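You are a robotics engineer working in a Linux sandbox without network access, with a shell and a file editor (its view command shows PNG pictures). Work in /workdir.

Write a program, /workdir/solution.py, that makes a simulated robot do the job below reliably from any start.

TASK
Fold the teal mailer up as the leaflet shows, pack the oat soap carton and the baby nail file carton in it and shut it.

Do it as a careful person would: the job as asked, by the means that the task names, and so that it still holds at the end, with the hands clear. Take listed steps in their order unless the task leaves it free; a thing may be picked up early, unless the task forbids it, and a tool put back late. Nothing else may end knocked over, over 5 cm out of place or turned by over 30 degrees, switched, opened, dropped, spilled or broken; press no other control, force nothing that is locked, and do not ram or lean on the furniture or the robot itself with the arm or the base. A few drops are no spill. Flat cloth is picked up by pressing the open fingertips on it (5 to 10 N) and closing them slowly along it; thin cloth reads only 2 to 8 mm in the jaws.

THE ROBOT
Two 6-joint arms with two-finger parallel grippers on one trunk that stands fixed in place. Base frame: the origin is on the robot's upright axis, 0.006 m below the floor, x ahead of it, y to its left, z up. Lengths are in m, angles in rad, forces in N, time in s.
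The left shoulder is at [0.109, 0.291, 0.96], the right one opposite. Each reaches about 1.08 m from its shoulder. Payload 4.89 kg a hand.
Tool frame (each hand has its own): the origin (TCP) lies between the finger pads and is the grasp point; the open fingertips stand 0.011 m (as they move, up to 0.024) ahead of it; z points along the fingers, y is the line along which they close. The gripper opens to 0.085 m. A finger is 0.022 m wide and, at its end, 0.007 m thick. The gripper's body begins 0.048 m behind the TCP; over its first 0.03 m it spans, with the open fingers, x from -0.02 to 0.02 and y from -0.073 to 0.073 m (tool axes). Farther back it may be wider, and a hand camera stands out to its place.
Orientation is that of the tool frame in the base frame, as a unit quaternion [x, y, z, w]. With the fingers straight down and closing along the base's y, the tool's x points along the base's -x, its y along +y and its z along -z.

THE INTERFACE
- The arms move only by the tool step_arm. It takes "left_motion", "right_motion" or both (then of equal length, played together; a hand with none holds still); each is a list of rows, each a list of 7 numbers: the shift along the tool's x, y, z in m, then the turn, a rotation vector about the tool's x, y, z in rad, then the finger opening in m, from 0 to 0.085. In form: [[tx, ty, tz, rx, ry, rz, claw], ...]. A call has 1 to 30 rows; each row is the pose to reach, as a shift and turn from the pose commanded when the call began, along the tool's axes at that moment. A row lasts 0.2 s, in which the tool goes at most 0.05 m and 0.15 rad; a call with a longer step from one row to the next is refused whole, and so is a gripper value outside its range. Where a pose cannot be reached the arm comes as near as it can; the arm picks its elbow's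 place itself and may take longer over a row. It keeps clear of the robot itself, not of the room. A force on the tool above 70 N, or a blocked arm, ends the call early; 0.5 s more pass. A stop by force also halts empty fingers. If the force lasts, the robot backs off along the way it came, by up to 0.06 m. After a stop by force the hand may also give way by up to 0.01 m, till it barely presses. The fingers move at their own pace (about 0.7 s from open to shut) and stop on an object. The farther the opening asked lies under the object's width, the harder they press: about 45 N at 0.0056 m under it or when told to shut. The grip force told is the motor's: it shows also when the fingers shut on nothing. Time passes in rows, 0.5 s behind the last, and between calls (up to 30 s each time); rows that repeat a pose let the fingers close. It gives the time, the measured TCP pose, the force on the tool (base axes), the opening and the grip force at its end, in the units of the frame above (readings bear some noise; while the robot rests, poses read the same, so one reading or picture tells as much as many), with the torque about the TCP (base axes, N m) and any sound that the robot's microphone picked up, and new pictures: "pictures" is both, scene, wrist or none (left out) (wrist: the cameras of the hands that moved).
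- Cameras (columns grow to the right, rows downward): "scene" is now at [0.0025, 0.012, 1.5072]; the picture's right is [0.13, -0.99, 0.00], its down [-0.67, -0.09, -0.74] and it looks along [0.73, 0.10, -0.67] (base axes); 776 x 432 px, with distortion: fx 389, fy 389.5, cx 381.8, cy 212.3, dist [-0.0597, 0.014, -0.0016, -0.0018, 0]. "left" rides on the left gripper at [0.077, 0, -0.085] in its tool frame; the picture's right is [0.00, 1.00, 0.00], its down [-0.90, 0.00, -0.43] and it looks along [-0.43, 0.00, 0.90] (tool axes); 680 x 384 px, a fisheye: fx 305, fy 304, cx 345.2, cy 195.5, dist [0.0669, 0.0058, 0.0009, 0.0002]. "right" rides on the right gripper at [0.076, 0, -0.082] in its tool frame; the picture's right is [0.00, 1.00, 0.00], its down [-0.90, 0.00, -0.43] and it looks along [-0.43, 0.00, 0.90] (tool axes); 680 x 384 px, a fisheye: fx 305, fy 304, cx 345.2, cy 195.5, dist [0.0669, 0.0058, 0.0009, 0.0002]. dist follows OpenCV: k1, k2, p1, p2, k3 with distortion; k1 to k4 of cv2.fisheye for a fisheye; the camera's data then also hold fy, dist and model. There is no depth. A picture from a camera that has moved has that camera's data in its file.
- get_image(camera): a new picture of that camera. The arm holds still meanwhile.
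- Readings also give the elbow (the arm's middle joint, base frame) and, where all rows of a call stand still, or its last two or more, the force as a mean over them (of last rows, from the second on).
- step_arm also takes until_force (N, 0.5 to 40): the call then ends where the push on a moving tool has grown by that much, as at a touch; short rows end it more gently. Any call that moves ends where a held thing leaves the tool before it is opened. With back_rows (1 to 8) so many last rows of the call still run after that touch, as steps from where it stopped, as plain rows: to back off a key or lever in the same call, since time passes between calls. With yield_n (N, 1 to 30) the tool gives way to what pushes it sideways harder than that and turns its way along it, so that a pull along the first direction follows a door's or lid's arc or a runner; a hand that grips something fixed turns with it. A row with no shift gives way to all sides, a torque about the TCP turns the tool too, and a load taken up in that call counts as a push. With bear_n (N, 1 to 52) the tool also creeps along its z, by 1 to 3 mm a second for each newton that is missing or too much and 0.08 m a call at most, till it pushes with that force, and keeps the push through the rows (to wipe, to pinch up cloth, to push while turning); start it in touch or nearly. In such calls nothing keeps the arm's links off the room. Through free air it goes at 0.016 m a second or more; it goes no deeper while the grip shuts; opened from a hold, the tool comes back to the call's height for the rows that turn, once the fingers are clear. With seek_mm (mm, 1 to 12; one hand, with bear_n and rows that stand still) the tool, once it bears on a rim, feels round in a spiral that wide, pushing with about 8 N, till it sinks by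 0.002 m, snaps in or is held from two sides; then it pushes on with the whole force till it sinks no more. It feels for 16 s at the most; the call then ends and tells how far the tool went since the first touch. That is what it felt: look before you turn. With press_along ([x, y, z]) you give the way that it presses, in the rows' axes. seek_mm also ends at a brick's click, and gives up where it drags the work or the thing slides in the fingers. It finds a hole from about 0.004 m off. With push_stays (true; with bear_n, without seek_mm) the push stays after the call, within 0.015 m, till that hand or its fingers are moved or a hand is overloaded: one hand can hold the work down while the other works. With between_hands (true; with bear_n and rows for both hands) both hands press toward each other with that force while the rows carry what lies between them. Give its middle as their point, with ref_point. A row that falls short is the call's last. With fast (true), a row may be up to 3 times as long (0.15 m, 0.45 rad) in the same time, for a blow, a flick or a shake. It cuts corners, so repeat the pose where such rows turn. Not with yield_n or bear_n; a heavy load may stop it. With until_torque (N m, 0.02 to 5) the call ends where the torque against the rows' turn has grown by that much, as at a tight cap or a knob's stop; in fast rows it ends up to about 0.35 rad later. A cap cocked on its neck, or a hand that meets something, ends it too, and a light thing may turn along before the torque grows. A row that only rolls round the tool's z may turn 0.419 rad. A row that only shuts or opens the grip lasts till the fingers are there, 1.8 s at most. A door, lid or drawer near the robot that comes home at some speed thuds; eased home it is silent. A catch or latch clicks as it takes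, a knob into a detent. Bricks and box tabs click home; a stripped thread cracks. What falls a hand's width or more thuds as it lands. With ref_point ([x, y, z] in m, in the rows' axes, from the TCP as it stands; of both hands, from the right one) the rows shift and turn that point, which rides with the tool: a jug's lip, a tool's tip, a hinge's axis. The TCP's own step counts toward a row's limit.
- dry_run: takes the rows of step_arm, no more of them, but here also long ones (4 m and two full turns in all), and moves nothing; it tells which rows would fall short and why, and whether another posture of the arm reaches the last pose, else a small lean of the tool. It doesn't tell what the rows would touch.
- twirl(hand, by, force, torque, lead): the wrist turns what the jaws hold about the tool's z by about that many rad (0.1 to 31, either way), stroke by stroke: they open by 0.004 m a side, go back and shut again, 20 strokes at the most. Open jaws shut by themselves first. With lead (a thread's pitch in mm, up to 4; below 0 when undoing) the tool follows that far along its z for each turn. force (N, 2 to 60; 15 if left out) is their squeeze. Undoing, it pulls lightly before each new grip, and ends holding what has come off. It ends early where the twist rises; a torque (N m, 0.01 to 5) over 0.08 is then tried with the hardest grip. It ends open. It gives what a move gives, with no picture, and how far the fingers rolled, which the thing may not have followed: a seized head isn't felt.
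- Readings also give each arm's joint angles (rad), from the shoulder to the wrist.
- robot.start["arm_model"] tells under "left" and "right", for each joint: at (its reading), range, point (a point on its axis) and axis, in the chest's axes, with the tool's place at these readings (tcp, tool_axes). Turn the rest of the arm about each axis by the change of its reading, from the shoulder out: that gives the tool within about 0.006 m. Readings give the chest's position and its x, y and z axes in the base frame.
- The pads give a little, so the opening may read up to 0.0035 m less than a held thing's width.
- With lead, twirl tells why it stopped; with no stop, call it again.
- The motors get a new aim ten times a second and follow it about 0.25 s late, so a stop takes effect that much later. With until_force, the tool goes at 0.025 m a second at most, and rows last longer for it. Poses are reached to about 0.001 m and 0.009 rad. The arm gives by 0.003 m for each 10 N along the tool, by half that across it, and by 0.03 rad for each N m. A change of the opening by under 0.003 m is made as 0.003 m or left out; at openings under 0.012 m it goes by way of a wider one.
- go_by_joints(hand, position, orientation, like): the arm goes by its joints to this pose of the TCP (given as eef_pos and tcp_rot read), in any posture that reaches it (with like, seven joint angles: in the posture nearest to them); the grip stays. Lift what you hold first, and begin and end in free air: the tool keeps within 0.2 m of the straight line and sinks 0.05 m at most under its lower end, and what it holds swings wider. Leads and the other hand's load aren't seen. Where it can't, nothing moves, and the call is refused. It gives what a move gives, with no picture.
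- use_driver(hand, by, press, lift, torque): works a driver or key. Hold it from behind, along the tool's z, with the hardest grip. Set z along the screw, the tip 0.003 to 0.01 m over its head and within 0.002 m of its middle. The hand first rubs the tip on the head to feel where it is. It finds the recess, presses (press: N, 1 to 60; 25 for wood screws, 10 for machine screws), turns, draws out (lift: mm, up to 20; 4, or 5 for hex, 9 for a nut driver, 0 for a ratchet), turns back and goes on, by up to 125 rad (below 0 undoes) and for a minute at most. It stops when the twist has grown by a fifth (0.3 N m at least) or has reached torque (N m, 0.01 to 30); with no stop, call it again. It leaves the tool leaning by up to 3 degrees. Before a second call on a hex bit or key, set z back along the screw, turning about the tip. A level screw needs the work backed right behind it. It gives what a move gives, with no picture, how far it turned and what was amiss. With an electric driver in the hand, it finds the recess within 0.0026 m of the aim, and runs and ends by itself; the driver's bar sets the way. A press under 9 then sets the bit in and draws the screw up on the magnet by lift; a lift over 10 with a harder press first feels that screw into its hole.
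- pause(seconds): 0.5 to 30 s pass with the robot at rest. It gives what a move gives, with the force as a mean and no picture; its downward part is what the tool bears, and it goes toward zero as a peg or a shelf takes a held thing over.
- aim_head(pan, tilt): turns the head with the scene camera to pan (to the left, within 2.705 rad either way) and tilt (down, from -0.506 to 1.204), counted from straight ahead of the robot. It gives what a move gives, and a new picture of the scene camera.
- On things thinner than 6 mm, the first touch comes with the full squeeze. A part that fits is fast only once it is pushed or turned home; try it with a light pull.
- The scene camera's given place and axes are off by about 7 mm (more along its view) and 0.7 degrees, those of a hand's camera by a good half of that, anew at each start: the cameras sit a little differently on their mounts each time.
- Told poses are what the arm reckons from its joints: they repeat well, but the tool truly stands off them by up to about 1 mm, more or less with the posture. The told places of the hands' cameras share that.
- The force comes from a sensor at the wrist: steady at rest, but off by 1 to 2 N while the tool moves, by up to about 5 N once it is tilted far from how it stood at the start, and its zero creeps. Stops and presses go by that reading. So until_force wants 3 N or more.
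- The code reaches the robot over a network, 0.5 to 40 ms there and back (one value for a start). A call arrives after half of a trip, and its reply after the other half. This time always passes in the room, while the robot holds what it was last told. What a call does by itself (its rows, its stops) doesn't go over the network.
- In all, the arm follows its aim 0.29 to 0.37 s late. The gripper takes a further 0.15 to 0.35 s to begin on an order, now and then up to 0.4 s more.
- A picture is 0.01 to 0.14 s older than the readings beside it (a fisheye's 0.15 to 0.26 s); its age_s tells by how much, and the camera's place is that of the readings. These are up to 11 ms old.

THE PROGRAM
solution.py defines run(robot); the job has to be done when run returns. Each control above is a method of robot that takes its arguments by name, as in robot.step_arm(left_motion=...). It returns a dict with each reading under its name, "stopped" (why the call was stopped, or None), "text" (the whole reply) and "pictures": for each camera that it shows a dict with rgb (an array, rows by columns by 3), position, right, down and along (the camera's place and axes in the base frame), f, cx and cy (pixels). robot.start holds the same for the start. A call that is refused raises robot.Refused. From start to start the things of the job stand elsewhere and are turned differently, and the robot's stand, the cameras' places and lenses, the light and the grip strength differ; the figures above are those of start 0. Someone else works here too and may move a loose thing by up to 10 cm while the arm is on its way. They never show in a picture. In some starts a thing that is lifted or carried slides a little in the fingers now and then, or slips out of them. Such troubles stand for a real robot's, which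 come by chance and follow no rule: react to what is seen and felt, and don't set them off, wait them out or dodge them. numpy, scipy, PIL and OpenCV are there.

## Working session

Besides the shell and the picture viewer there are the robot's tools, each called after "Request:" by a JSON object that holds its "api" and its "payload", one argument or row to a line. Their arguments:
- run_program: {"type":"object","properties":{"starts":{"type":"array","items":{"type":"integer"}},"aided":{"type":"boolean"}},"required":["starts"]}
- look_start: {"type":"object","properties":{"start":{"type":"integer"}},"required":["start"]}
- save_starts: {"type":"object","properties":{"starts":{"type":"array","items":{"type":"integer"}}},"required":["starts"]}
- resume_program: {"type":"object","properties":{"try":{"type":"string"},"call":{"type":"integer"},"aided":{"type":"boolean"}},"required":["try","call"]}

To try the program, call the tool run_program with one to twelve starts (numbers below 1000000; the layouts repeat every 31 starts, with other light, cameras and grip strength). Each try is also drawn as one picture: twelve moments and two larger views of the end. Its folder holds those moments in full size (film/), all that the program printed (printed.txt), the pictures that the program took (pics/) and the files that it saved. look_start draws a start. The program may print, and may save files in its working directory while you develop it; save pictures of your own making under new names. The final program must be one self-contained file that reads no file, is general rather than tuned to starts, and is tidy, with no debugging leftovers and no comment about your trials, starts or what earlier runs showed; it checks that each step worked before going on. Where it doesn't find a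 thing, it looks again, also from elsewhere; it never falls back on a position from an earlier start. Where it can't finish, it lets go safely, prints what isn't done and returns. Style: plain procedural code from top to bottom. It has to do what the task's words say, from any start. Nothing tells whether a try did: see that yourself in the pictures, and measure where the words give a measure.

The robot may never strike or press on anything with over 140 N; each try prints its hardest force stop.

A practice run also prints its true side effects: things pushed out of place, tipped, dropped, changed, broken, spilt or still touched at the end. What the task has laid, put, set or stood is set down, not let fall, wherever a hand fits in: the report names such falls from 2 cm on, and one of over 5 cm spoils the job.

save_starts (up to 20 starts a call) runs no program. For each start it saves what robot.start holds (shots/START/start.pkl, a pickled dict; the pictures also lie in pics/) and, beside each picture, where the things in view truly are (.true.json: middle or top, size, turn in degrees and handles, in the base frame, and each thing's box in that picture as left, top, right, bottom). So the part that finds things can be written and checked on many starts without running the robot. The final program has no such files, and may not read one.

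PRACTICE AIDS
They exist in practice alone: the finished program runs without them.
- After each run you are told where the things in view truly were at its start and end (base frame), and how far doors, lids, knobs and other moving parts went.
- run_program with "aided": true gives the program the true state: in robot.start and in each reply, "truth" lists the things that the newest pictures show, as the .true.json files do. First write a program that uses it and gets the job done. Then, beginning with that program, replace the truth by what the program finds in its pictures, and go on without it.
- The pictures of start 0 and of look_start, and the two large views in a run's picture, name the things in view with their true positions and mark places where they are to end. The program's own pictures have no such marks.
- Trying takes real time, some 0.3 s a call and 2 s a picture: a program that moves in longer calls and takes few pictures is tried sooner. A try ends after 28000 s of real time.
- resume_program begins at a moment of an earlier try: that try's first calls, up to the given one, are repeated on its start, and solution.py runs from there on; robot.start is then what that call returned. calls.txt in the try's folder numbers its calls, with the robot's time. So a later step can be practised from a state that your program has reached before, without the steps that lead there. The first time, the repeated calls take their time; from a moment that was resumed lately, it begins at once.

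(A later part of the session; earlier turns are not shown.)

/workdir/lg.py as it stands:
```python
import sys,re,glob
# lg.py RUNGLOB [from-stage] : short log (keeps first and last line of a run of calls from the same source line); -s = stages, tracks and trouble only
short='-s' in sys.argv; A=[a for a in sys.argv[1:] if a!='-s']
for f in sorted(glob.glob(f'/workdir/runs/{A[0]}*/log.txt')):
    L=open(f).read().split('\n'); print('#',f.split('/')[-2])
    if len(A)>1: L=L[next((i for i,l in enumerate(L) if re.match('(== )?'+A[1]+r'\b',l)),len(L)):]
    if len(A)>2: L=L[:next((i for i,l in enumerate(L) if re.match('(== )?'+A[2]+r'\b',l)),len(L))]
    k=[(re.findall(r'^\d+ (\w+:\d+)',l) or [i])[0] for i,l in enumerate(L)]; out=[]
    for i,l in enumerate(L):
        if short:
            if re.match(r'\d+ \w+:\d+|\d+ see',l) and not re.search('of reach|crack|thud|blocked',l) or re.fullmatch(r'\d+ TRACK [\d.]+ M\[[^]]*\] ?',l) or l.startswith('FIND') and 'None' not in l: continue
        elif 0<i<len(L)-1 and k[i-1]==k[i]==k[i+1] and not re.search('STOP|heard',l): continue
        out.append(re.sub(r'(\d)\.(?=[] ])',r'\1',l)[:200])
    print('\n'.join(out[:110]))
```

Request:
{"api": "run_program", "payload": {
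  "starts": [0,27,28,10,18,5],
  "aided": true
}}

```text
start 0: the program ran to its end; ended at 502 s after 288 calls; force stops 0; side effects: none; picture: runs/053_start0/film.png
truly, at the start (base frame, m): teal mailer middle [0.777, 0.3, 0.748], turned -110.0 degrees; oat soap carton middle [0.978, 0.012, 0.76], turned -155.0 degrees; teal mailer inside top [0.781, 0.298, 0.749], turned -110.0 degrees; baby nail file carton middle [0.887, -0.03, 0.759], turned -155.0 degrees; teal mailer left front ear middle [0.736, 0.438, 0.748], turned to -0.0 degrees (shut 90.0, open 0.0); teal mailer front wall middle [0.695, 0.33, 0.748], turned to -0.0 degrees (shut 90.0, open 0.0); teal mailer left outer wall middle [0.821, 0.417, 0.748], turned to 0.0 degrees (shut 90.0, open 0.0); teal mailer left wall top middle [0.833, 0.45, 0.748], turned to -0.0 degrees (shut 90.0, open 0.0); teal mailer left inner wall middle [0.845, 0.482, 0.748], turned to -0.0 degrees (shut 90.0, open 0.0); teal mailer right inner wall middle [0.71, 0.118, 0.748], turned to -0.0 degrees (shut 90.0, open 0.0); teal mailer right front ear middle [0.656, 0.222, 0.748], turned to -0.0 degrees (shut 90.0, open 0.0); teal mailer right wall top middle [0.722, 0.15, 0.748], turned to -0.0 degrees (shut 90.0, open 0.0)
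truly, at the end (base frame, m): teal mailer middle [0.733, 0.224, 0.748], turned -86.0 degrees; oat soap carton middle [0.978, 0.012, 0.76], turned -155.0 degrees; teal mailer inside top [0.737, 0.224, 0.749], turned -86.0 degrees; baby nail file carton middle [0.733, 0.256, 0.759], turned -86.0 degrees; gift tray middle [0.932, -0.009, 0.751], turned -155.0 degrees; teal mailer right lid wing middle [0.827, 0.124, 0.857], turned to -0.5 degrees (shut 90.0, open 0.0); teal mailer left wall top middle [0.727, 0.314, 0.811], turned to 81.1 degrees (shut 90.0, open 0.0); teal mailer left lid wing middle [0.803, 0.331, 0.863], turned to 28.5 degrees (shut 90.0, open 0.0); teal mailer left outer wall middle [0.726, 0.317, 0.779], turned to 89.6 degrees (shut 90.0, open 0.0); teal mailer left inner wall middle [0.727, 0.31, 0.781], turned to 98.2 degrees (shut 90.0, open 0.0); teal mailer left back ear middle [0.758, 0.316, 0.778], turned to 89.5 degrees (shut 90.0, open 0.0); teal mailer right wall top middle [0.739, 0.134, 0.811], turned to 79.1 degrees (shut 90.0, open 0.0); teal mailer right outer wall middle [0.739, 0.13, 0.779], turned to 89.7 degrees (shut 90.0, open 0.0); teal mailer right inner wall middle [0.738, 0.137, 0.781], turned to 100.1 degrees (shut 90.0, open 0.0); teal mailer front wall middle [0.676, 0.22, 0.779], turned to 89.2 degrees (shut 90.0, open 0.0); teal mailer tuck flap middle [0.863, 0.232, 0.927], turned to 0.0 degrees (shut 90.0, open 0.0)
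truly, parts that move: teal mailer left front ear turns from 90 (shut) to 0 (open) degrees: -0 at the start, -0 to 144.2 on the way, 89.5 at the end; teal mailer front wall turns from 90 (shut) to 0 (open) degrees: -0 at the start, -0 to 127.7 on the way, 89.2 at the end; teal mailer left outer wall turns from 90 (shut) to 0 (open) degrees: 0 at the start, 0 to 90.5 on the way, 89.6 at the end; teal mailer left wall top turns from 90 (shut) to 0 (open) degrees: -0 at the start, -0.4 to 82.4 on the way, 81.1 at the end; teal mailer left inner wall turns from 90 (shut) to 0 (open) degrees: -0 at the start, -0 to 141 on the way, 98.2 at the end; teal mailer right inner wall turns from 90 (shut) to 0 (open) degrees: -0 at the start, -0 to 140.9 on the way, 100.1 at the end; teal mailer right front ear turns from 90 (shut) to 0 (open) degrees: -0 at the start, -0 to 141.4 on the way, 89.5 at the end; teal mailer right wall top turns from 90 (shut) to 0 (open) degrees: -0 at the start, -0 to 80.3 on the way, 79.1 at the end

start 27: the program ran to its end; ended at 587 s after 335 calls; force stops 0; side effects: none; picture: runs/053_start27/film.png
truly, at the start (base frame, m): teal mailer middle [0.792, 0.249, 0.749], turned -49.0 degrees; oat soap carton middle [1.019, -0.081, 0.763], turned 109.0 degrees; teal mailer inside top [0.795, 0.251, 0.751], turned -49.0 degrees; baby nail file carton middle [0.989, 0.006, 0.761], turned 109.0 degrees; teal mailer left inner wall middle [0.664, 0.395, 0.749], turned to -0.0 degrees (shut 90.0, open 0.0); teal mailer left wall top middle [0.687, 0.369, 0.749], turned to -0.0 degrees (shut 90.0, open 0.0); teal mailer left outer wall middle [0.71, 0.343, 0.749], turned to 0.0 degrees (shut 90.0, open 0.0); teal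 mailer left front ear middle [0.651, 0.278, 0.749], turned to -0.0 degrees (shut 90.0, open 0.0); teal mailer left back ear middle [0.781, 0.392, 0.749], turned to 0.0 degrees (shut 90.0, open 0.0); teal mailer left lid wing middle [0.854, 0.443, 0.749], turned to 0.0 degrees (shut 90.0, open 0.0); teal mailer front wall middle [0.726, 0.191, 0.749], turned to -0.0 degrees (shut 90.0, open 0.0); teal mailer back wall middle [0.858, 0.307, 0.749], turned to -0.0 degrees (shut 90.0, open 0.0); teal mailer lid middle [0.923, 0.364, 0.749], turned to -0.0 degrees (shut 90.0, open 0.0)
truly, at the end (base frame, m): teal mailer middle [0.765, 0.182, 0.749], turned -73.0 degrees; oat soap carton middle [1.019, -0.081, 0.763], turned 109.0 degrees; teal mailer inside top [0.768, 0.183, 0.751], turned -73.0 degrees; baby nail file carton middle [0.989, 0.006, 0.761], turned 109.0 degrees; teal mailer right wall top middle [0.791, 0.096, 0.812], turned to 93.0 degrees (shut 90.0, open 0.0); teal mailer left wall top middle [0.738, 0.268, 0.813], turned to 83.3 degrees (shut 90.0, open 0.0); teal mailer left lid wing middle [0.809, 0.303, 0.865], turned to 27.6 degrees (shut 90.0, open 0.0); teal mailer right outer wall middle [0.792, 0.092, 0.781], turned to 89.6 degrees (shut 90.0, open 0.0); teal mailer right lid wing middle [0.879, 0.107, 0.859], turned to 0.0 degrees (shut 90.0, open 0.0); teal mailer left outer wall middle [0.737, 0.271, 0.781], turned to 89.6 degrees (shut 90.0, open 0.0); teal mailer right inner wall middle [0.79, 0.099, 0.781], turned to 86.3 degrees (shut 90.0, open 0.0); teal mailer left inner wall middle [0.739, 0.264, 0.782], turned to 96.0 degrees (shut 90.0, open 0.0); teal mailer front wall middle [0.71, 0.165, 0.78], turned to 89.2 degrees (shut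 90.0, open 0.0); teal mailer lid middle [0.848, 0.207, 0.859], turned to -31.5 degrees (shut 90.0, open 0.0); teal mailer back wall middle [0.819, 0.199, 0.781], turned to 89.1 degrees (shut 90.0, open 0.0); teal mailer tuck flap middle [0.89, 0.22, 0.928], turned to 0.0 degrees (shut 90.0, open 0.0)
truly, parts that move: teal mailer left inner wall turns from 90 (shut) to 0 (open) degrees: -0 at the start, -0 to 140.7 on the way, 96 at the end; teal mailer left wall top turns from 90 (shut) to 0 (open) degrees: -0 at the start, -0.2 to 84.6 on the way, 83.3 at the end; teal mailer left outer wall turns from 90 (shut) to 0 (open) degrees: 0 at the start, 0 to 90.5 on the way, 89.6 at the end; teal mailer left front ear turns from 90 (shut) to 0 (open) degrees: -0 at the start, -0 to 144.7 on the way, 89.5 at the end; teal mailer left back ear turns from 90 (shut) to 0 (open) degrees: 0 at the start, 0 to 144.1 on the way, 89.5 at the end; teal mailer left lid wing turns from 90 (shut) to 0 (open) degrees: 0 at the start, 0 to 59.6 on the way, 27.6 at the end; teal mailer front wall turns from 90 (shut) to 0 (open) degrees: -0 at the start, -0 to 130.5 on the way, 89.2 at the end; teal mailer back wall turns from 90 (shut) to 0 (open) degrees: -0 at the start, -0 to 134.1 on the way, 89.1 at the end

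start 28: the program ran to its end; ended at 608 s after 340 calls; force stops 1, the hardest at 74 N; side effects: gift tray was pushed out of place; gift box lid is still touched; gift box flap is still touched; picture: runs/053_start28/film.png
truly, at the start (base frame, m): teal mailer middle [0.737, 0.194, 0.739], turned -114.0 degrees; oat soap carton middle [0.891, -0.16, 0.753], turned -2.0 degrees; teal mailer inside top [0.741, 0.192, 0.74], turned -114.0 degrees; baby nail file carton middle [0.984, -0.164, 0.751], turned -2.0 degrees; teal mailer left front ear middle [0.705, 0.334, 0.739], turned to -0.0 degrees (shut 90.0, open 0.0); teal mailer front wall middle [0.657, 0.229, 0.739], turned to -0.0 degrees (shut 90.0, open 0.0); teal mailer left outer wall middle [0.788, 0.308, 0.739], turned to 0.0 degrees (shut 90.0, open 0.0); teal mailer left wall top middle [0.802, 0.34, 0.739], turned to -0.0 degrees (shut 90.0, open 0.0); teal mailer left inner wall middle [0.816, 0.371, 0.739], turned to -0.0 degrees (shut 90.0, open 0.0); teal mailer right front ear middle [0.612, 0.124, 0.739], turned to -0.0 degrees (shut 90.0, open 0.0); teal mailer left back ear middle [0.863, 0.264, 0.739], turned to 0.0 degrees (shut 90.0, open 0.0); teal mailer right outer wall middle [0.687, 0.08, 0.739], turned to 0.0 degrees (shut 90.0, open 0.0); teal mailer right inner wall middle [0.659, 0.016, 0.739], turned to -0.0 degrees (shut 90.0, open 0.0); teal mailer back wall middle [0.818, 0.158, 0.739], turned to -0.0 degrees (shut 90.0, open 0.0); teal mailer right wall top middle [0.673, 0.048, 0.739], turned to -0.0 degrees (shut 90.0, open 0.0); teal mailer right back ear middle [0.77, 0.054, 0.739], turned to 0.0 degrees (shut 90.0, open 0.0)
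truly, at the end (base frame, m): teal mailer middle [0.72, 0.155, 0.739], turned -112.0 degrees; oat soap carton middle [0.733, 0.183, 0.752], turned -109.0 degrees; teal mailer inside top [0.723, 0.154, 0.74], turned -112.0 degrees; baby nail file carton middle [0.699, 0.107, 0.75], turned -111.0 degrees; teal mailer tuck flap middle [0.675, 0.174, 0.829], turned to 95.8 degrees (shut 90.0, open 0.0); teal mailer lid middle [0.73, 0.151, 0.828], turned to 63.5 degrees (shut 90.0, open 0.0); teal mailer left lid wing middle [0.75, 0.232, 0.808], turned to 88.3 degrees (shut 90.0, open 0.0); teal mailer left wall top middle [0.754, 0.239, 0.802], turned to 83.1 degrees (shut 90.0, open 0.0); teal mailer front wall middle [0.666, 0.177, 0.77], turned to 86.7 degrees (shut 90.0, open 0.0); teal mailer left inner wall middle [0.753, 0.235, 0.772], turned to 96.2 degrees (shut 90.0, open 0.0); teal mailer left front ear middle [0.723, 0.251, 0.77], turned to 89.5 degrees (shut 90.0, open 0.0); teal mailer left outer wall middle [0.755, 0.242, 0.771], turned to 89.6 degrees (shut 90.0, open 0.0); teal mailer right lid wing middle [0.688, 0.079, 0.808], turned to 88.3 degrees (shut 90.0, open 0.0); teal mailer back wall middle [0.773, 0.133, 0.771], turned to 87.8 degrees (shut 90.0, open 0.0); teal mailer right wall top middle [0.685, 0.072, 0.802], turned to 87.9 degrees (shut 90.0, open 0.0); teal mailer right outer wall middle [0.684, 0.069, 0.771], turned to 89.5 degrees (shut 90.0, open 0.0)
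truly, parts that move: teal mailer left front ear turns from 90 (shut) to 0 (open) degrees: -0 at the start, -0 to 144.6 on the way, 89.5 at the end; teal mailer front wall turns from 90 (shut) to 0 (open) degrees: -0 at the start, -0 to 128 on the way, 86.7 at the end; teal mailer left outer wall turns from 90 (shut) to 0 (open) degrees: 0 at the start, 0 to 90.6 on the way, 89.6 at the end; teal mailer left wall top turns from 90 (shut) to 0 (open) degrees: -0 at the start, -0.4 to 84.6 on the way, 83.1 at the end; teal mailer left inner wall turns from 90 (shut) to 0 (open) degrees: -0 at the start, -0 to 141.7 on the way, 96.2 at the end; teal mailer right front ear turns from 90 (shut) to 0 (open) degrees: -0 at the start, -0 to 141.7 on the way, 89.5 at the end; teal mailer left back ear turns from 90 (shut) to 0 (open) degrees: 0 at the start, 0 to 144 on the way, 89.5 at the end; teal mailer right outer wall turns from 90 (shut) to 0 (open) degrees: 0 at the start, 0 to 90.5 on the way, 89.5 at the end

start 10: the program ran to its end; ended at 619 s after 338 calls; force stops 0; side effects: none; picture: runs/053_start10/film.png
truly, at the start (base frame, m): teal mailer middle [0.776, 0.308, 0.744], turned -67.0 degrees; oat soap carton middle [0.872, -0.063, 0.756], turned -90.0 degrees; teal mailer inside top [0.78, 0.31, 0.746], turned -67.0 degrees; baby nail file carton middle [0.871, -0.167, 0.755], turned -90.0 degrees; teal mailer left front ear middle [0.651, 0.379, 0.744], turned to -0.0 degrees (shut 90.0, open 0.0); teal mailer front wall middle [0.696, 0.273, 0.744], turned to -0.0 degrees (shut 90.0, open 0.0); teal mailer left outer wall middle [0.726, 0.423, 0.744], turned to 0.0 degrees (shut 90.0, open 0.0); teal mailer left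 wall top middle [0.712, 0.455, 0.744], turned to -0.0 degrees (shut 90.0, open 0.0); teal mailer right front ear middle [0.742, 0.168, 0.744], turned to -0.0 degrees (shut 90.0, open 0.0); teal mailer left inner wall middle [0.699, 0.486, 0.744], turned to -0.0 degrees (shut 90.0, open 0.0); gift tray middle [0.871, -0.115, 0.747], turned -90.0 degrees; teal mailer right outer wall middle [0.826, 0.194, 0.744], turned to 0.0 degrees (shut 90.0, open 0.0); teal mailer left back ear middle [0.81, 0.448, 0.744], turned to 0.0 degrees (shut 90.0, open 0.0); teal mailer back wall middle [0.857, 0.343, 0.744], turned to -0.0 degrees (shut 90.0, open 0.0); teal mailer right wall top middle [0.84, 0.162, 0.744], turned to -0.0 degrees (shut 90.0, open 0.0); teal mailer right inner wall middle [0.853, 0.13, 0.744], turned to -0.0 degrees (shut 90.0, open 0.0)
truly, at the end (base frame, m): teal mailer middle [0.748, 0.238, 0.744], turned -98.0 degrees; teal mailer right wall top middle [0.735, 0.149, 0.807], turned to 93.0 degrees (shut 90.0, open 0.0); teal mailer left wall top middle [0.761, 0.327, 0.807], turned to 93.1 degrees (shut 90.0, open 0.0); teal mailer right outer wall middle [0.735, 0.145, 0.776], turned to 89.6 degrees (shut 90.0, open 0.0); teal mailer right lid wing middle [0.737, 0.156, 0.782], turned to 88.9 degrees (shut 90.0, open 0.0); teal mailer right inner wall middle [0.736, 0.152, 0.776], turned to 86.4 degrees (shut 90.0, open 0.0); teal mailer left outer wall middle [0.762, 0.33, 0.776], turned to 89.6 degrees (shut 90.0, open 0.0); teal mailer left inner wall middle [0.761, 0.324, 0.776], turned to 86.6 degrees (shut 90.0, open 0.0); teal mailer lid middle [0.749, 0.238, 0.805], turned to 91.2 degrees (shut 90.0, open 0.0); teal mailer front wall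 middle [0.692, 0.246, 0.775], turned to 89.2 degrees (shut 90.0, open 0.0); gift tray middle [0.871, -0.115, 0.747], turned -90.0 degrees
truly, parts that move: teal mailer left front ear turns from 90 (shut) to 0 (open) degrees: -0 at the start, -0 to 144.3 on the way, 89.5 at the end; teal mailer front wall turns from 90 (shut) to 0 (open) degrees: -0 at the start, -0 to 128.7 on the way, 89.2 at the end; teal mailer left outer wall turns from 90 (shut) to 0 (open) degrees: 0 at the start, 0 to 90.5 on the way, 89.6 at the end; teal mailer left wall top turns from 90 (shut) to 0 (open) degrees: -0 at the start, -0.3 to 94.6 on the way, 93.1 at the end; teal mailer right front ear turns from 90 (shut) to 0 (open) degrees: -0 at the start, -0 to 142.3 on the way, 89.5 at the end; teal mailer left inner wall turns from 90 (shut) to 0 (open) degrees: -0 at the start, -0 to 140.9 on the way, 86.6 at the end; teal mailer right outer wall turns from 90 (shut) to 0 (open) degrees: 0 at the start, 0 to 90.5 on the way, 89.6 at the end; teal mailer left back ear turns from 90 (shut) to 0 (open) degrees: 0 at the start, -1.3 to 145.6 on the way, 89.5 at the end

start 18: the program ran to its end; ended at 609 s after 338 calls; force stops 0; side effects: none; picture: runs/053_start18/film.png
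truly, at the start (base frame, m): teal mailer middle [0.695, 0.365, 0.736], turned -64.0 degrees; oat soap carton middle [0.804, -0.039, 0.748], turned 33.0 degrees; teal mailer inside top [0.698, 0.367, 0.737], turned -64.0 degrees; baby nail file carton middle [0.885, 0.013, 0.747], turned 33.0 degrees; teal mailer left front ear middle [0.567, 0.431, 0.736], turned to -0.0 degrees (shut 90.0, open 0.0); teal mailer front wall middle [0.616, 0.327, 0.736], turned to -0.0 degrees (shut 90.0, open 0.0); teal mailer left outer wall middle [0.64, 0.478, 0.736], turned to 0.0 degrees (shut 90.0, open 0.0); teal mailer left wall top middle [0.625, 0.509, 0.736], turned to -0.0 degrees (shut 90.0, open 0.0); teal mailer left inner wall middle [0.61, 0.54, 0.736], turned to -0.0 degrees (shut 90.0, open 0.0); teal mailer right front ear middle [0.667, 0.224, 0.736], turned to -0.0 degrees (shut 90.0, open 0.0); teal mailer left back ear middle [0.723, 0.507, 0.736], turned to 0.0 degrees (shut 90.0, open 0.0)
truly, at the end (base frame, m): teal mailer middle [0.708, 0.24, 0.736], turned -95.0 degrees; teal mailer right wall top middle [0.7, 0.15, 0.799], turned to 79.6 degrees (shut 90.0, open 0.0); teal mailer left wall top middle [0.716, 0.33, 0.799], turned to 83.4 degrees (shut 90.0, open 0.0); teal mailer right outer wall middle [0.7, 0.147, 0.767], turned to 89.7 degrees (shut 90.0, open 0.0); teal mailer right inner wall middle [0.701, 0.154, 0.769], turned to 99.7 degrees (shut 90.0, open 0.0); teal mailer left outer wall middle [0.716, 0.333, 0.767], turned to 89.6 degrees (shut 90.0, open 0.0); teal mailer left inner wall middle [0.716, 0.326, 0.768], turned to 95.9 degrees (shut 90.0, open 0.0); teal mailer lid middle [0.708, 0.24, 0.796], turned to 91.2 degrees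 (shut 90.0, open 0.0); teal mailer front wall middle [0.652, 0.245, 0.767], turned to 89.2 degrees (shut 90.0, open 0.0); gift tray middle [0.844, -0.013, 0.739], turned 33.0 degrees
truly, parts that move: teal mailer left front ear turns from 90 (shut) to 0 (open) degrees: -0 at the start, -0 to 144.2 on the way, 89.5 at the end; teal mailer front wall turns from 90 (shut) to 0 (open) degrees: -0 at the start, -0 to 126.9 on the way, 89.2 at the end; teal mailer left outer wall turns from 90 (shut) to 0 (open) degrees: 0 at the start, 0 to 90.5 on the way, 89.6 at the end; teal mailer left wall top turns from 90 (shut) to 0 (open) degrees: -0 at the start, -0.4 to 84.7 on the way, 83.4 at the end; teal mailer left inner wall turns from 90 (shut) to 0 (open) degrees: -0 at the start, -0 to 141.1 on the way, 95.9 at the end; teal mailer right front ear turns from 90 (shut) to 0 (open) degrees: -0 at the start, -0 to 141.8 on the way, 89.5 at the end; teal mailer left back ear turns from 90 (shut) to 0 (open) degrees: 0 at the start, 0 to 143.9 on the way, 89.5 at the end; teal mailer right outer wall turns from 90 (shut) to 0 (open) degrees: 0 at the start, 0 to 90.4 on the way, 89.7 at the end

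start 5: the program ran to its end; ended at 574 s after 319 calls; force stops 0; side effects: gift box right dust is still touched; gift box left dust is still touched; picture: runs/053_start5/film.png
truly, at the start (base frame, m): teal mailer middle [0.609, 0.355, 0.748], turned -38.0 degrees; oat soap carton middle [0.732, 0.027, 0.761], turned -41.0 degrees; teal mailer inside top [0.611, 0.358, 0.75], turned -38.0 degrees; baby nail file carton middle [0.802, -0.034, 0.761], turned -41.0 degrees; teal mailer left outer wall middle [0.511, 0.433, 0.748], turned to 0.0 degrees (shut 90.0, open 0.0); teal mailer left wall top middle [0.484, 0.454, 0.748], turned to -0.0 degrees (shut 90.0, open 0.0); teal mailer left back ear middle [0.573, 0.494, 0.748], turned to 0.0 degrees (shut 90.0, open 0.0); teal mailer left inner wall middle [0.457, 0.475, 0.748], turned to -0.0 degrees (shut 90.0, open 0.0); teal mailer left front ear middle [0.465, 0.358, 0.748], turned to -0.0 degrees (shut 90.0, open 0.0); teal mailer back wall middle [0.664, 0.424, 0.748], turned to -0.0 degrees (shut 90.0, open 0.0); teal mailer front wall middle [0.555, 0.286, 0.748], turned to -0.0 degrees (shut 90.0, open 0.0); teal mailer left lid wing middle [0.635, 0.557, 0.748], turned to 0.0 degrees (shut 90.0, open 0.0); teal mailer lid middle [0.717, 0.492, 0.748], turned to -0.0 degrees (shut 90.0, open 0.0); gift tray middle [0.767, -0.004, 0.752], turned -41.0 degrees; teal mailer right back ear middle [0.753, 0.352, 0.748], turned to 0.0 degrees (shut 90.0, open 0.0); teal mailer right outer wall middle [0.707, 0.277, 0.748], turned to 0.0 degrees (shut 90.0, open 0.0)
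truly, at the end (base frame, m): teal mailer middle [0.598, 0.302, 0.748], turned -77.0 degrees; oat soap carton middle [0.589, 0.331, 0.76], turned -76.0 degrees; teal mailer right lid wing middle [0.62, 0.225, 0.842], turned to 94.4 degrees (shut 90.0, open 0.0); teal mailer right wall top middle [0.618, 0.214, 0.811], turned to 92.8 degrees (shut 90.0, open 0.0); teal mailer left lid wing middle [0.583, 0.384, 0.842], turned to 88.3 degrees (shut 90.0, open 0.0); teal mailer left wall top middle [0.578, 0.39, 0.812], turned to 82.1 degrees (shut 90.0, open 0.0); teal mailer right front ear middle [0.587, 0.207, 0.779], turned to 89.5 degrees (shut 90.0, open 0.0); teal mailer right inner wall middle [0.618, 0.218, 0.78], turned to 86.5 degrees (shut 90.0, open 0.0); teal mailer right outer wall middle [0.619, 0.211, 0.78], turned to 89.6 degrees (shut 90.0, open 0.0); teal mailer tuck flap middle [0.563, 0.294, 0.891], turned to 71.7 degrees (shut 90.0, open 0.0); teal mailer lid middle [0.62, 0.307, 0.856], turned to 35.1 degrees (shut 90.0, open 0.0); teal mailer left inner wall middle [0.579, 0.387, 0.781], turned to 97.2 degrees (shut 90.0, open 0.0); teal mailer left outer wall middle [0.577, 0.394, 0.78], turned to 89.6 degrees (shut 90.0, open 0.0); teal mailer front wall middle [0.543, 0.29, 0.78], turned to 89.5 degrees (shut 90.0, open 0.0); teal mailer back wall middle [0.653, 0.315, 0.78], turned to 91.2 degrees (shut 90.0, open 0.0); gift tray middle [0.767, -0.004, 0.752], turned -41.0 degrees
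truly, parts that move: teal mailer left outer wall turns from 90 (shut) to 0 (open) degrees: 0 at the start, 0 to 90.6 on the way, 89.6 at the end; teal mailer left wall top turns from 90 (shut) to 0 (open) degrees: -0 at the start, -0.4 to 83.4 on the way, 82.1 at the end; teal mailer left back ear turns from 90 (shut) to 0 (open) degrees: 0 at the start, 0 to 143.2 on the way, 89.5 at the end; teal mailer left inner wall turns from 90 (shut) to 0 (open) degrees: -0 at the start, -0 to 141.5 on the way, 97.2 at the end; teal mailer left front ear turns from 90 (shut) to 0 (open) degrees: -0 at the start, -0 to 144.8 on the way, 89.5 at the end; teal mailer back wall turns from 90 (shut) to 0 (open) degrees: -0 at the start, -0 to 131.2 on the way, 91.2 at the end; teal mailer front wall turns from 90 (shut) to 0 (open) degrees: -0 at the start, -0 to 129 on the way, 89.5 at the end; teal mailer left lid wing turns from 90 (shut) to 0 (open) degrees: 0 at the start, 0 to 94.4 on the way, 88.3 at the end
```

```bash
cd /workdir; python lg.py 053 -s | grep -v '^== [pwsfh]'; grep -h -B1 click runs/053*/log.txt | cut -c1-130 | grep -v '^--'
```

```text
# 053_start0
101 TRACK 0.02 M[0.9 -0.6 1.5 0.1 0 ] lfe 88/84 lw 37/32
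SLID [-0.3 -0.2 0.8]
SLID [0.5 -0 0.5]
FIND right oat None None None
FIND right oat None None None
FIND right oat None None None
FIND right oat None None None
FIND right oat None None None
FIND right oat None None None
FIND right oat None None None
FIND right oat None None None
FAILED pack Trouble('the oat soap carton could not be packed')

# 053_start10
120 TRACK 0.03 M[-0.1 -1.4 1.5 -0.1 0 ] li 26/21
SLID [-0.2 0.5 -0.8]
SLID [1 -0.5 -0.5]
SLID [0.2 -0 -0.5]
SLID [1.8 0.4 -2.2]
== END @338 t=620 real=1180

# 053_start18
102 TRACK 0.01 M[0.6 -0.5 0.3 -0.4 0 ] lw 37/31
169 TRACK 0.02 M[-0.1 -1.5 0.3 0.4 0 ] rfe 80/76
SLID [-0.7 0.1 0.5]
SLID [0.7 -1.1 0.8]
SLID [0 0.2 0.2]
281 TRACK 0.10 M[4 2.8 0.3 -3.5 0 ] lid -28/-32
SLID [-1.2 0.2 0.2]
337 TRACK 0.02 M[1 -1.4 0.3 -0.1 0 ] lid 87/91
== END @338 t=609 real=1158

# 053_start27
SLID None
SLID None
FIND right oat None None None
FIND right oat None None None
SLID None
SLID None
SLID None
SLID None
FAILED pack Trouble('the oat soap carton could not be packed')

# 053_start28
94 TRACK 0.02 M[1.4 -0.6 0.8 -0.4 0 ] lfe 88/84 lw 37/32
101 TRACK 0.02 M[1.4 -0.7 0.8 -0.5 0 ] lw 38/32
SLID [-0.3 -0.2 1 ]
SLID [0.6 0.4 1 ]
SLID [0.3 0.2 0.5]
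SLID [0.9 -0.9 0.2]
325 TRACK 0.02 M[-0.8 -0.8 0.8 -0.4 0 ] rw 102/93
FAILED home Trouble('the left hand was stopped on its way')

# 053_start5
SLID [-0.2 0.1 0.8]
SLID [-0.3 -0.2 0.2]
SLID [-0.2 0.1 1.5]
SLID [-0.1 -0.2 0.5]
307 TRACK 0.12 M[-1.2 -0.2 0.6 -0.5 0 ] front 104/89
310 TRACK 0.12 M[-2.1 -0.2 0.6 -0.6 0 ] lw 23/27
314 let_wing_go:1259 l[-78.4 -12.8 100.9] F[-2.9 1.4 4.1] g19.9/0.0 left hand out of reach, : row 3 (row 3: joint 4 at its end (1 is at the shoulder); short by 0.024 m and 0.0 rad) lw=87 lid=35
315 let_wing_go:1259 l[-76.9 -21.3 104.5] F[-4.3 1.3 4.1] g19.9/0.5 left hand out of reach, : row 1 (row 1: joint 4 at its end (1 is at the shoulder); short by 0.021 m and 0.017 rad) M[-0.1 -0.6 0.6 0
316 let_wing_go:1259 l[-75.9 -28.5 107.6] F[-3.9 1.3 3.1] g19.9/0.4 left hand out of reach, : row 1 (row 1: joint 4 at its end (1 is at the shoulder); short by 0.018 m and 0.017 rad) 
FAILED home Trouble('a hand was stopped on its way')

155 seat_side:999 l[-92.4 35.6 21.7] F[0. -4.2 35.6] g9.2/16.0 li=103 lt=78
156 seat_side:999 l[-91.6 35.5 20.7] F[0.8 -5. 40.9] g9.6/16.0 heard: click, click li=98 lt=82
207 seat_side:999 r[90.7 35.6 19.1] F[3. -5.7 29.8] g9.6/7.4 ri=107 rt=73
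208 seat_side:999 r[90.5 35.9 18.1] F[3.1 -5.3 35.7] g9.6/7.1 heard: click, click ri=100 rt=80
159 seat_side:999 l[-91.7 36.2 21.8] F[-1.7 -7. 41.2] g9.1/23.3 li=102 lt=79
160 seat_side:999 l[-91.1 33.6 16.4] F[-1. -8.3 44.3] g12.5/0.2 heard: click, click M[-1. 0.7 1.5 -0.1 0. ] li=86 lt=95 back=88 fr
213 seat_side:999 r[90.9 35.9 20.5] F[7.9 -4.1 43.3] g9.6/28.2 
214 seat_side:999 r[89.1 35.2 15.8] F[3.6 -3. 42.2] g12.7/2.6 heard: click, click ri=86 rt=94
159 seat_side:999 l[-91.8 36. 17. ] F[-1. -3.5 35.4] g9.6/4.6 li=110 lt=71
160 seat_side:999 l[-91.9 35.5 15.4] F[0.1 -1.7 40.4] g9.3/4.9 heard: click, click li=98 lt=83
210 seat_side:999 r[91.5 36.6 16.9] F[2. -0.3 20.3] g9.9/4.5 ri=102 rt=78
211 seat_side:999 r[91.8 36.1 16.3] F[-0.2 -1.7 2.4] g9.9/3.4 STOP heard: click, click stopped in row 1 (right hand): the held thi
186 seat_side:999 l[-92.2 35.4 26.6] F[-2.2 -9.2 44.3] g9.2/17.3 
187 seat_side:999 l[-90.9 31.8 16.6] F[0.3 -14.6 36.9] g12.3/0.0 heard: click, click li=96 lt=85
242 seat_side:999 r[91.3 36.1 19.2] F[6.2 -6.1 39.6] g10.9/10.7 ri=109 rt=72
243 seat_side:999 r[89.6 35.3 15.4] F[3. -6.6 42.7] g13.2/2.4 heard: click, click M[1.7 4.5 1. 2.4 0. ] ri=86 rt=94 front=89 back=
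157 seat_side:999 l[-91.3 35.9 18.2] F[-1.5 -1.4 45.1] g9.5/7.9 li=107 lt=73
158 seat_side:999 l[-90.4 34.3 14.8] F[-2.3 -3.8 50.9] g12.0/0.1 heard: click, click li=96 lt=85
211 seat_side:999 r[90.5 35.7 22.6] F[5. -6. 43.] g9.5/18.5 ri=119 rt=61
212 seat_side:999 r[89.2 33.1 15. ] F[2. -6.7 41. ] g12.3/0.1 heard: click, click ri=86 rt=94
157 seat_side:999 l[-91.1 35.3 17.1] F[-2.5 1. 41.1] g9.6/6.9 li=107 lt=73
158 seat_side:999 l[-90.1 34.3 14.4] F[-1.5 0. 50.3] g12.0/0.2 heard: click, click li=97 lt=83
211 seat_side:999 r[90.8 36.2 19.3] F[6.9 -7.1 42.6] g9.6/23.3 ri=107 rt=73
212 seat_side:999 r[88.9 34.1 14.4] F[3.5 -7.1 45.4] g12.4/0.7 heard: click, click ri=86 rt=94
```

```bash
cd /workdir; python lg.py 053_start28 pack | grep -v 'grip_lightly\|SLID' | cut -c1-190; grep -n tray runs/053_start28/log.txt | cut -c1-200
```

```text
# 053_start28
== pack @221 t=390 real=759
222 look_for:1073 r[357.3 109.9 154.3] F[0.7 2 0.8] g84.8/0.1 
FIND right oat [339.6 132.7] w48.0 [2.6 -0.2 0.1 -1 -0.5]
224 look_for:1073 r[357.3 109.9 154.4] F[0.3 1.3 0.6] g84.8/0.1 
FIND right baby [353.6 225.6] w42.5 [3.5 0.3 -0.4 -2.5 -1.5]
226 look_for:1073 r[357.3 109.9 154.4] F[0.3 1.3 0.6] g84.8/0.0 
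FIND right oat [339.6 132.9] w48.0 [2.8 -0.2 0.2 -1 -0.5]
228 reach_round:1132 r[340.1 132.2 140.8] F[0.3 0 0.2] g70.8/0.1 
FIND right oat [338.3 130.6] w48.5 [0.4 0.8 -0.3 -0.5 -1 ]
230 reach_round:1132 r[338.4 131.4 65.5] F[0.2 0.9 0.3] g70.8/0.1 
FIND right oat [338.8 130.2] w48.8 [0 0.3 0.5 -0.2 -0.2]
232 reach_round:1137 r[339 130.4 11.3] F[0.3 0.3 0.7] g70.8/0.1 
248 carry_in:1169 r[200 0.5 38.9] F[0.1 0.9 -0.4] g48.4/3.3 soap[199.5 -0 48.3 -0.5 0 ]
250 TRACK 0.03 M[-1.7 -1.9 0.8 -0.5 0 ]
252 carry_in:1177 r[-29.3 2.3 75.3] F[0.1 0.7 -0.4] g48.4/2.7 soap[-28.6 1.1 85.3 -0.5 6 ]
253 carry_in:1179 r[-28.4 2.2 7.3] F[-0.4 0.7 2.2] g48.4/3.2 soap[-27.6 1 17.3 -0.5 5 ]
254 pack_carton:1204 r[-25.4 2 39.1] F[-0.1 0.8 0.7] g58.5/0.0 soap[-28.6 1.1 15.3 -0.5 0 ]
255 look_inside:1064 r[8.2 20.1 125.1] F[0 0.3 0.3] g84.3/0.0 
FIND right oat [-28.7 3.6] w50.8 [2.4 0.4 0.6 1.8 1.2]
257 withdraw:624 r[199.5 -80.2 180.3] F[-0.8 0.6 -0 ] g84.3/0.0 
258 look_for:1073 r[356.8 109.4 153.5] F[0.3 2.5 1 ] g84.3/0.0 
FIND right baby [352.5 224.8] w42.5 [3.1 0.5 -0.3 -2.5 -1.2]
260 draw_nearer:1121 r[358.4 143.2 124.7] F[0.4 2.4 1 ] g84.3/0.1 
FIND right baby [353.2 226.7] w44.0 [5.1 0 0.4 -1 -0.2]
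262 draw_nearer:1124 r[361.2 254.3 39.6] F[0.3 2.9 0.5] g22.4/0.0 
263 draw_nearer:1125 r[346.9 184.1 18 ] F[0.8 3.1 2.3] g22.4/0.2 file[340.8 143.4 14.3 81.5 0 ] gift[337.3 121.7 5.3 81.5 0 ]
264 draw_nearer:1126 r[347.1 184.5 57.2] F[0.2 2.4 0.2] g22.4/0.0 
265 look_for:1073 r[356.6 109.2 154.1] F[-0.3 1.6 -0.1] g84.0/0.1 
FIND right baby [340.8 145.8] w43.2 [2.4 0.2 -0 -1.8 -1 ]
267 reach_round:1132 r[341.2 145.5 140.6] F[0.3 0.6 0.2] g66.1/0.0 
FIND right baby [339.1 144.1] w44.5 [0.5 1.7 0.2 -0.5 -1.8]
269 reach_round:1132 r[339 144.3 65 ] F[-0.3 1.4 0.4] g66.1/0.0 
FIND right baby [339.1 143.5] w44.5 [-0.1 1.7 -0 -0.5 -1 ]
271 reach_round:1137 r[339.1 143.7 10.5] F[0.1 1.2 0.9] g66.1/0.1 
285 carry_in:1169 r[200.6 -0.4 38.3] F[0.5 1 0.4] g44.5/2.1 file[200.6 -1.7 46.3 0.5 0 ]
287 TRACK 0.03 M[-1.8 -1.9 0.8 -0.4 0 ]
289 carry_in:1177 r[30.7 2.4 74.1] F[1.2 0.7 0.6] g44.5/2.2 file[29.6 0.5 81.3 -0.4 6 ]
290 carry_in:1179 r[30.6 2.7 7.2] F[0.4 0.5 2.1] g44.5/2.5 STOP M[-4.8 -1.6 0.8 -0.4 0 ] soap[-31.6 1.4 15.3 -0.4 0 ] file[29.8 1.5 15.3 -0.4 5 ]
291 pack_carton:1204 r[27.8 2.7 38.6] F[0.5 0.7 0.7] g53.2/0.0 M[-1.8 -1.9 0.8 0.6 0 ] soap[-36.8 -0 15.3 0.6 0 ] file[33.7 1.1 13.3 0.6 0 ]
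292 look_inside:1064 r[8.4 20.4 125.1] F[-0.1 0.8 0.2] g84.3/0.1 
FIND right baby [34.4 3 ] w46.8 [2 -0.4 -0.2 1.8 -0.2]
294 withdraw:624 r[200.2 -79.8 180.4] F[-0.8 0.2 -0.1] g84.3/0.1 
295 withdraw:624 l[-199.8 -80.8 180.3] F[-1.2 0.1 -0.1] g84.0/0.0 r[200.4 -79.9 180.5] F[-1.2 0.5 0.1] g84.3/0.0 
== flaps @295 t=526 real=917
298 TRACK 0.05 M[-1.1 -1.3 0.8 0.4 0 ]
299 pinch_wing:1246 l[-145.4 89 182.6] F[-0.9 0.4 0.5] g64.1/0.0 
301 TRACK 0.04 M[-2.2 -1.1 0.8 0.3 0 ]
302 pinch_wing:1248 l[-108.1 80.2 124.8] F[-0.6 0 0.6] g3.1/72.6 M[-2.1 -0.1 0.8 0.3 0 ]
303 swing_lid:1266 l[-108.3 42.8 127.8] F[-0.9 0.4 4 ] g3.1/73.0 M[-0.5 4.7 0.8 2.3 0 ] soap[-34.8 4.7 15.3 3.3 0 ] file[35 7.6 13.3 2.3 0 ] lid=-1 back=91
304 pinch_wing:1246 r[153.4 42.3 180.8] F[-0.9 1.9 0.1] g64.4/0.1 
306 TRACK 0.05 M[1.5 -0.8 0.8 0.2 0 ]
307 pinch_wing:1248 r[111.1 50 125.9] F[-1.8 1.3 -0.2] g2.8/72.9 M[2.5 -1 0.8 0.2 0 ] rw=12 lw=26
308 let_wing_go:1259 l[-146.9 23.3 181.7] F[-1.1 -0.1 1.2] g19.9/0.0 M[0.9 1.3 0.8 -0.8 0 ] soap[-33.2 3.5 15.3 0.2 0 ]
309 fold_tuck_flap:1279 l[56.7 80.3 217.9] F[-0.9 0.1 0.4] g0.0/62.8 M[1 2.3 0.8 -1.8 0 ] file[36.7 3.9 13.3 -0.8 0 ]
310 fold_tuck_flap:1280 l[56.2 12.8 151.4] F[-1.6 -0.8 3.9] g0.0/62.8 M[-1.3 6.7 0.8 -3.8 0 ] soap[-35.1 10.9 15.3 -2.8 0 ] file[34.2 7.3 13.3 -2.8 0 ] rw=8 tuck=127
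311 fold_tuck_flap:1280 l[56.3 12.8 151.2] F[-1.9 -0.9 3.3] g0.0/63.1 M[-2.2 7.8 0.8 -4.8 0 ]
312 fold_tuck_flap:1281 l[-170 29.9 235.6] F[-1.6 -0.3 0.8] g64.1/0.0 M[-4.7 11.2 0.8 -7.8 0 ] soap[-38.1 17.4 15.3 -5.8 0 ] file[31.5 9.7 13.3 -6.8 0 ] rw=4 tuck=73
314 TRACK 0.10 M[-0.2 -1.5 0.8 -0.4 0 ]
315 pinch_wing:1246 l[-147.9 23.7 180.8] F[-0.8 0.2 1.2] g64.1/0.0 M[-2.2 1.5 0.8 -2.4 0 ] soap[-36.1 4.3 15.3 -0.4 0 ] rw=2
317 TRACK 0.07 M[-2 -2.5 0.8 -0.9 0 ]
318 pinch_wing:1248 l[-109.4 43.4 125.9] F[-2 -0.1 0.5] g3.1/73.7 M[-2.1 -1.5 0.8 -0.9 0 ] file[33.9 1.6 13.3 0.1 0 ]
319 swing_lid:1266 l[-80.1 38.8 130.5] F[-1.8 -0.3 1.2] g2.8/73.0 r[79.8 38.4 130.5] F[1.4 2.6 0.4] g2.8/73.1 M[-1.1 0.5 0.8 -0.9 0 ] soap[-34.1 2.4 15.3 1.1 0 ] rw=93 lw=95 lid=-11
320 swing_lid:1266 l[-79.7 -3.6 96.9] F[-1.2 -1 5.1] g3.1/73.0 r[80.1 -4.7 97.5] F[0.3 5.7 6.4] g2.8/73.3 M[-0.1 -0.5 0.8 -0.9 0 ] lid=35
== home @320 t=576 real=1071
321 let_wing_go:1259 l[-76.7 -70.7 116 ] F[-0.7 -1.1 2.9] g19.9/0.0 lw=87
322 steer_tuck_flap_in:1312 l[-200.5 -80.5 180.5] F[-1.1 -0.8 0.1] g84.3/0.1 
325 see M[1.9 3.5 0.8 0.1 0 ]
325 TRACK 0.02 M[-0.8 -0.8 0.8 -0.4 0 ] rw 102/93
326 steer_tuck_flap_in:1314 l[-18.2 -9.7 161.2] F[-1 -0.1 -0.5] g56.3/0.0 
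327 steer_tuck_flap_in:1315 l[-10 -14.3 138.6] F[-3.6 -0.9 1.9] g56.3/1.7 M[-0.8 -1.8 0.8 -0.4 0 ] soap[-33.8 -1.1 15.3 1.6 0 ] file[36.1 0.6 13.3 1.6 0 ]
328 let_wing_go:1259 r[67 -70.5 113.9] F[1.3 5 -4.3] g19.9/0.6 M[9.4 -21.7 0.8 -21.4 0 ] soap[-21.8 -9 15.3 -19.4 0 ] file[45.5 -34.3 13.3 -20.4 0 ] tuck=87 lid=30
329 steer_tuck_flap_in:1317 r[199.9 -80.4 180.3] F[-1.3 0.6 0.1] g84.3/0.1 M[19.2 -2.6 0.8 -15.4 0 ] soap[-8.9 8.1 15.3 -12.4 0 ] file[67.2 -8.1 13.3 -12.4 0 ] tuck=65 lid=39 rw=88
330 steer_tuck_flap_in:1319 l[-9.3 -15 135.3] F[-0.3 -0.7 3 ] g53.5/0.7 M[19.2 -4.6 0.8 -15.4 0 ] tuck=75
335 steer_tuck_flap_in:1319 l[-10.6 -31.1 101 ] F[-2.5 1 33.2] g42.0/24.7 M[22.1 0.5 2.8 -15.4 3 ] soap[-7 10.1 17.3 -12.4 3 ] file[71.2 -7 16.3 -12.4 3 ] front=91
336 steer_tuck_flap_in:1320 l[-9.8 -40.1 108.2] F[1.4 7.7 33.1] g62.4/12.3 M[20.2 -2.6 0.8 -15.4 0 ] soap[-7.9 9.1 15.3 -13.4 0 ] file[70.2 -8 13.3 -12.4 0 ] tuck=94 lid=65 front=84 back=87
337 shut_lid:1327 l[-9.5 -40.7 99.1] F[-2 -0.2 8.2] g60.8/3.8 STOP stopped in row 13 (left hand): the force on the tool passed its limit at 74 N (the readings are from after the stop) M[14.4
FAILED home Trouble('the left hand was stopped on its way')
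```

```bash
cd /workdir && python lg.py 053_start27 pack | head -32 | cut -c1-200; python lg.py 053_start0 pack | grep -A2 draw_nearer | head -3
```

```text
# 053_start27
== pack @252 t=486 real=907
253 look_for:1073 r[287.2 97.7 153.7] F[1.8 0.3 1.1] g84.3/0.0 
FIND right oat [328.4 168 ] w46.0 [3.6 -0.1 0.7 -1 -1.2]
255 look_for:1073 r[287.2 97.7 153.8] F[1.1 -0.8 1 ] g84.3/0.0 
FIND right baby [235 165.1] w43.8 [3.3 1.3 0.4 -1.2 2 ]
257 look_for:1073 r[287.2 97.7 153.8] F[1.1 -0.8 1 ] g84.3/0.1 
FIND right oat [328.2 167.7] w46.0 [3.2 0 0.7 -1 -1.8]
259 reach_round:1132 r[331.2 104.4 128.4] F[2.1 -0.6 0.5] g68.3/0.0 
FIND right oat [327.8 168.5] w46.5 [3.8 0.6 0.3 -0.5 -0.5]
261 reach_round:1132 r[328.6 142.6 63.3] F[2.1 -0.6 0.8] g68.3/0.1 
FIND right oat [327.4 170 ] w47.5 [5.1 1.4 0.8 0.5 3 ]
263 reach_round:1137 r[327.5 171.3 15.3] F[1.5 -0.7 0.5] g68.3/0.1 
SLID None
265 lift_off:616 r[327.3 172.5 44.8] F[1.6 -1.1 0.4] g68.3/0.2 
266 withdraw:624 r[199.9 -80.7 180.3] F[0.4 0.2 -0.5] g84.3/0.1 
267 look_for:1073 r[287.4 97.7 154.1] F[2 0.1 0.9] g84.3/0.0 
FIND right oat [328 167.4] w45.8 [2.9 0.1 0.8 -1.2 -2 ]
269 reach_round:1132 r[331.5 103.8 128.3] F[1.5 -1.1 0.7] g68.3/0.1 
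FIND right oat [327.6 169.2] w46.5 [4.5 1.1 0.3 -0.5 1.5]
271 reach_round:1132 r[328.4 143.1 62.4] F[1.6 -0.5 0.2] g68.3/0.1 
FIND right oat [327.5 164 ] w47.2 [-0.6 -0.4 1.1 0.2 -9.5]
273 reach_round:1137 r[327.3 166.6 15.4] F[1.6 -1 0.8] g68.3/0.2 
SLID None
275 lift_off:616 r[327.4 165.5 45 ] F[1.7 -1.1 0.2] g68.3/0.1 
276 withdraw:624 r[199.9 -79.5 179.9] F[-0.2 0.8 -0.6] g84.3/0.1 
277 look_for:1073 r[287.8 97.3 154.4] F[2.4 0.3 0.8] g84.3/0.1 
FIND right oat [327.5 169.2] w46.2 [4.4 1.1 0.7 -0.8 -0.8]
279 reach_round:1132 r[331.1 105.6 128.3] F[1.9 -0.5 0.4] g68.3/0.0 
FIND right oat [327.3 168.9] w46.2 [4 1.2 0.4 -0.8 1 ]
281 reach_round:1132 r[327.8 143 62.3] F[1.6 -0.4 0.2] g68.3/0.0 
FIND right oat None None None
256 draw_nearer:1121 r[256.5 153.2 125.8] F[-0.7 0.7 2.7] g84.0/0.1 
FIND right oat None None None
258 look_for:1073 r[271 121.1 154.5] F[-1 -0.4 1.1] g84.0/0.1 
```

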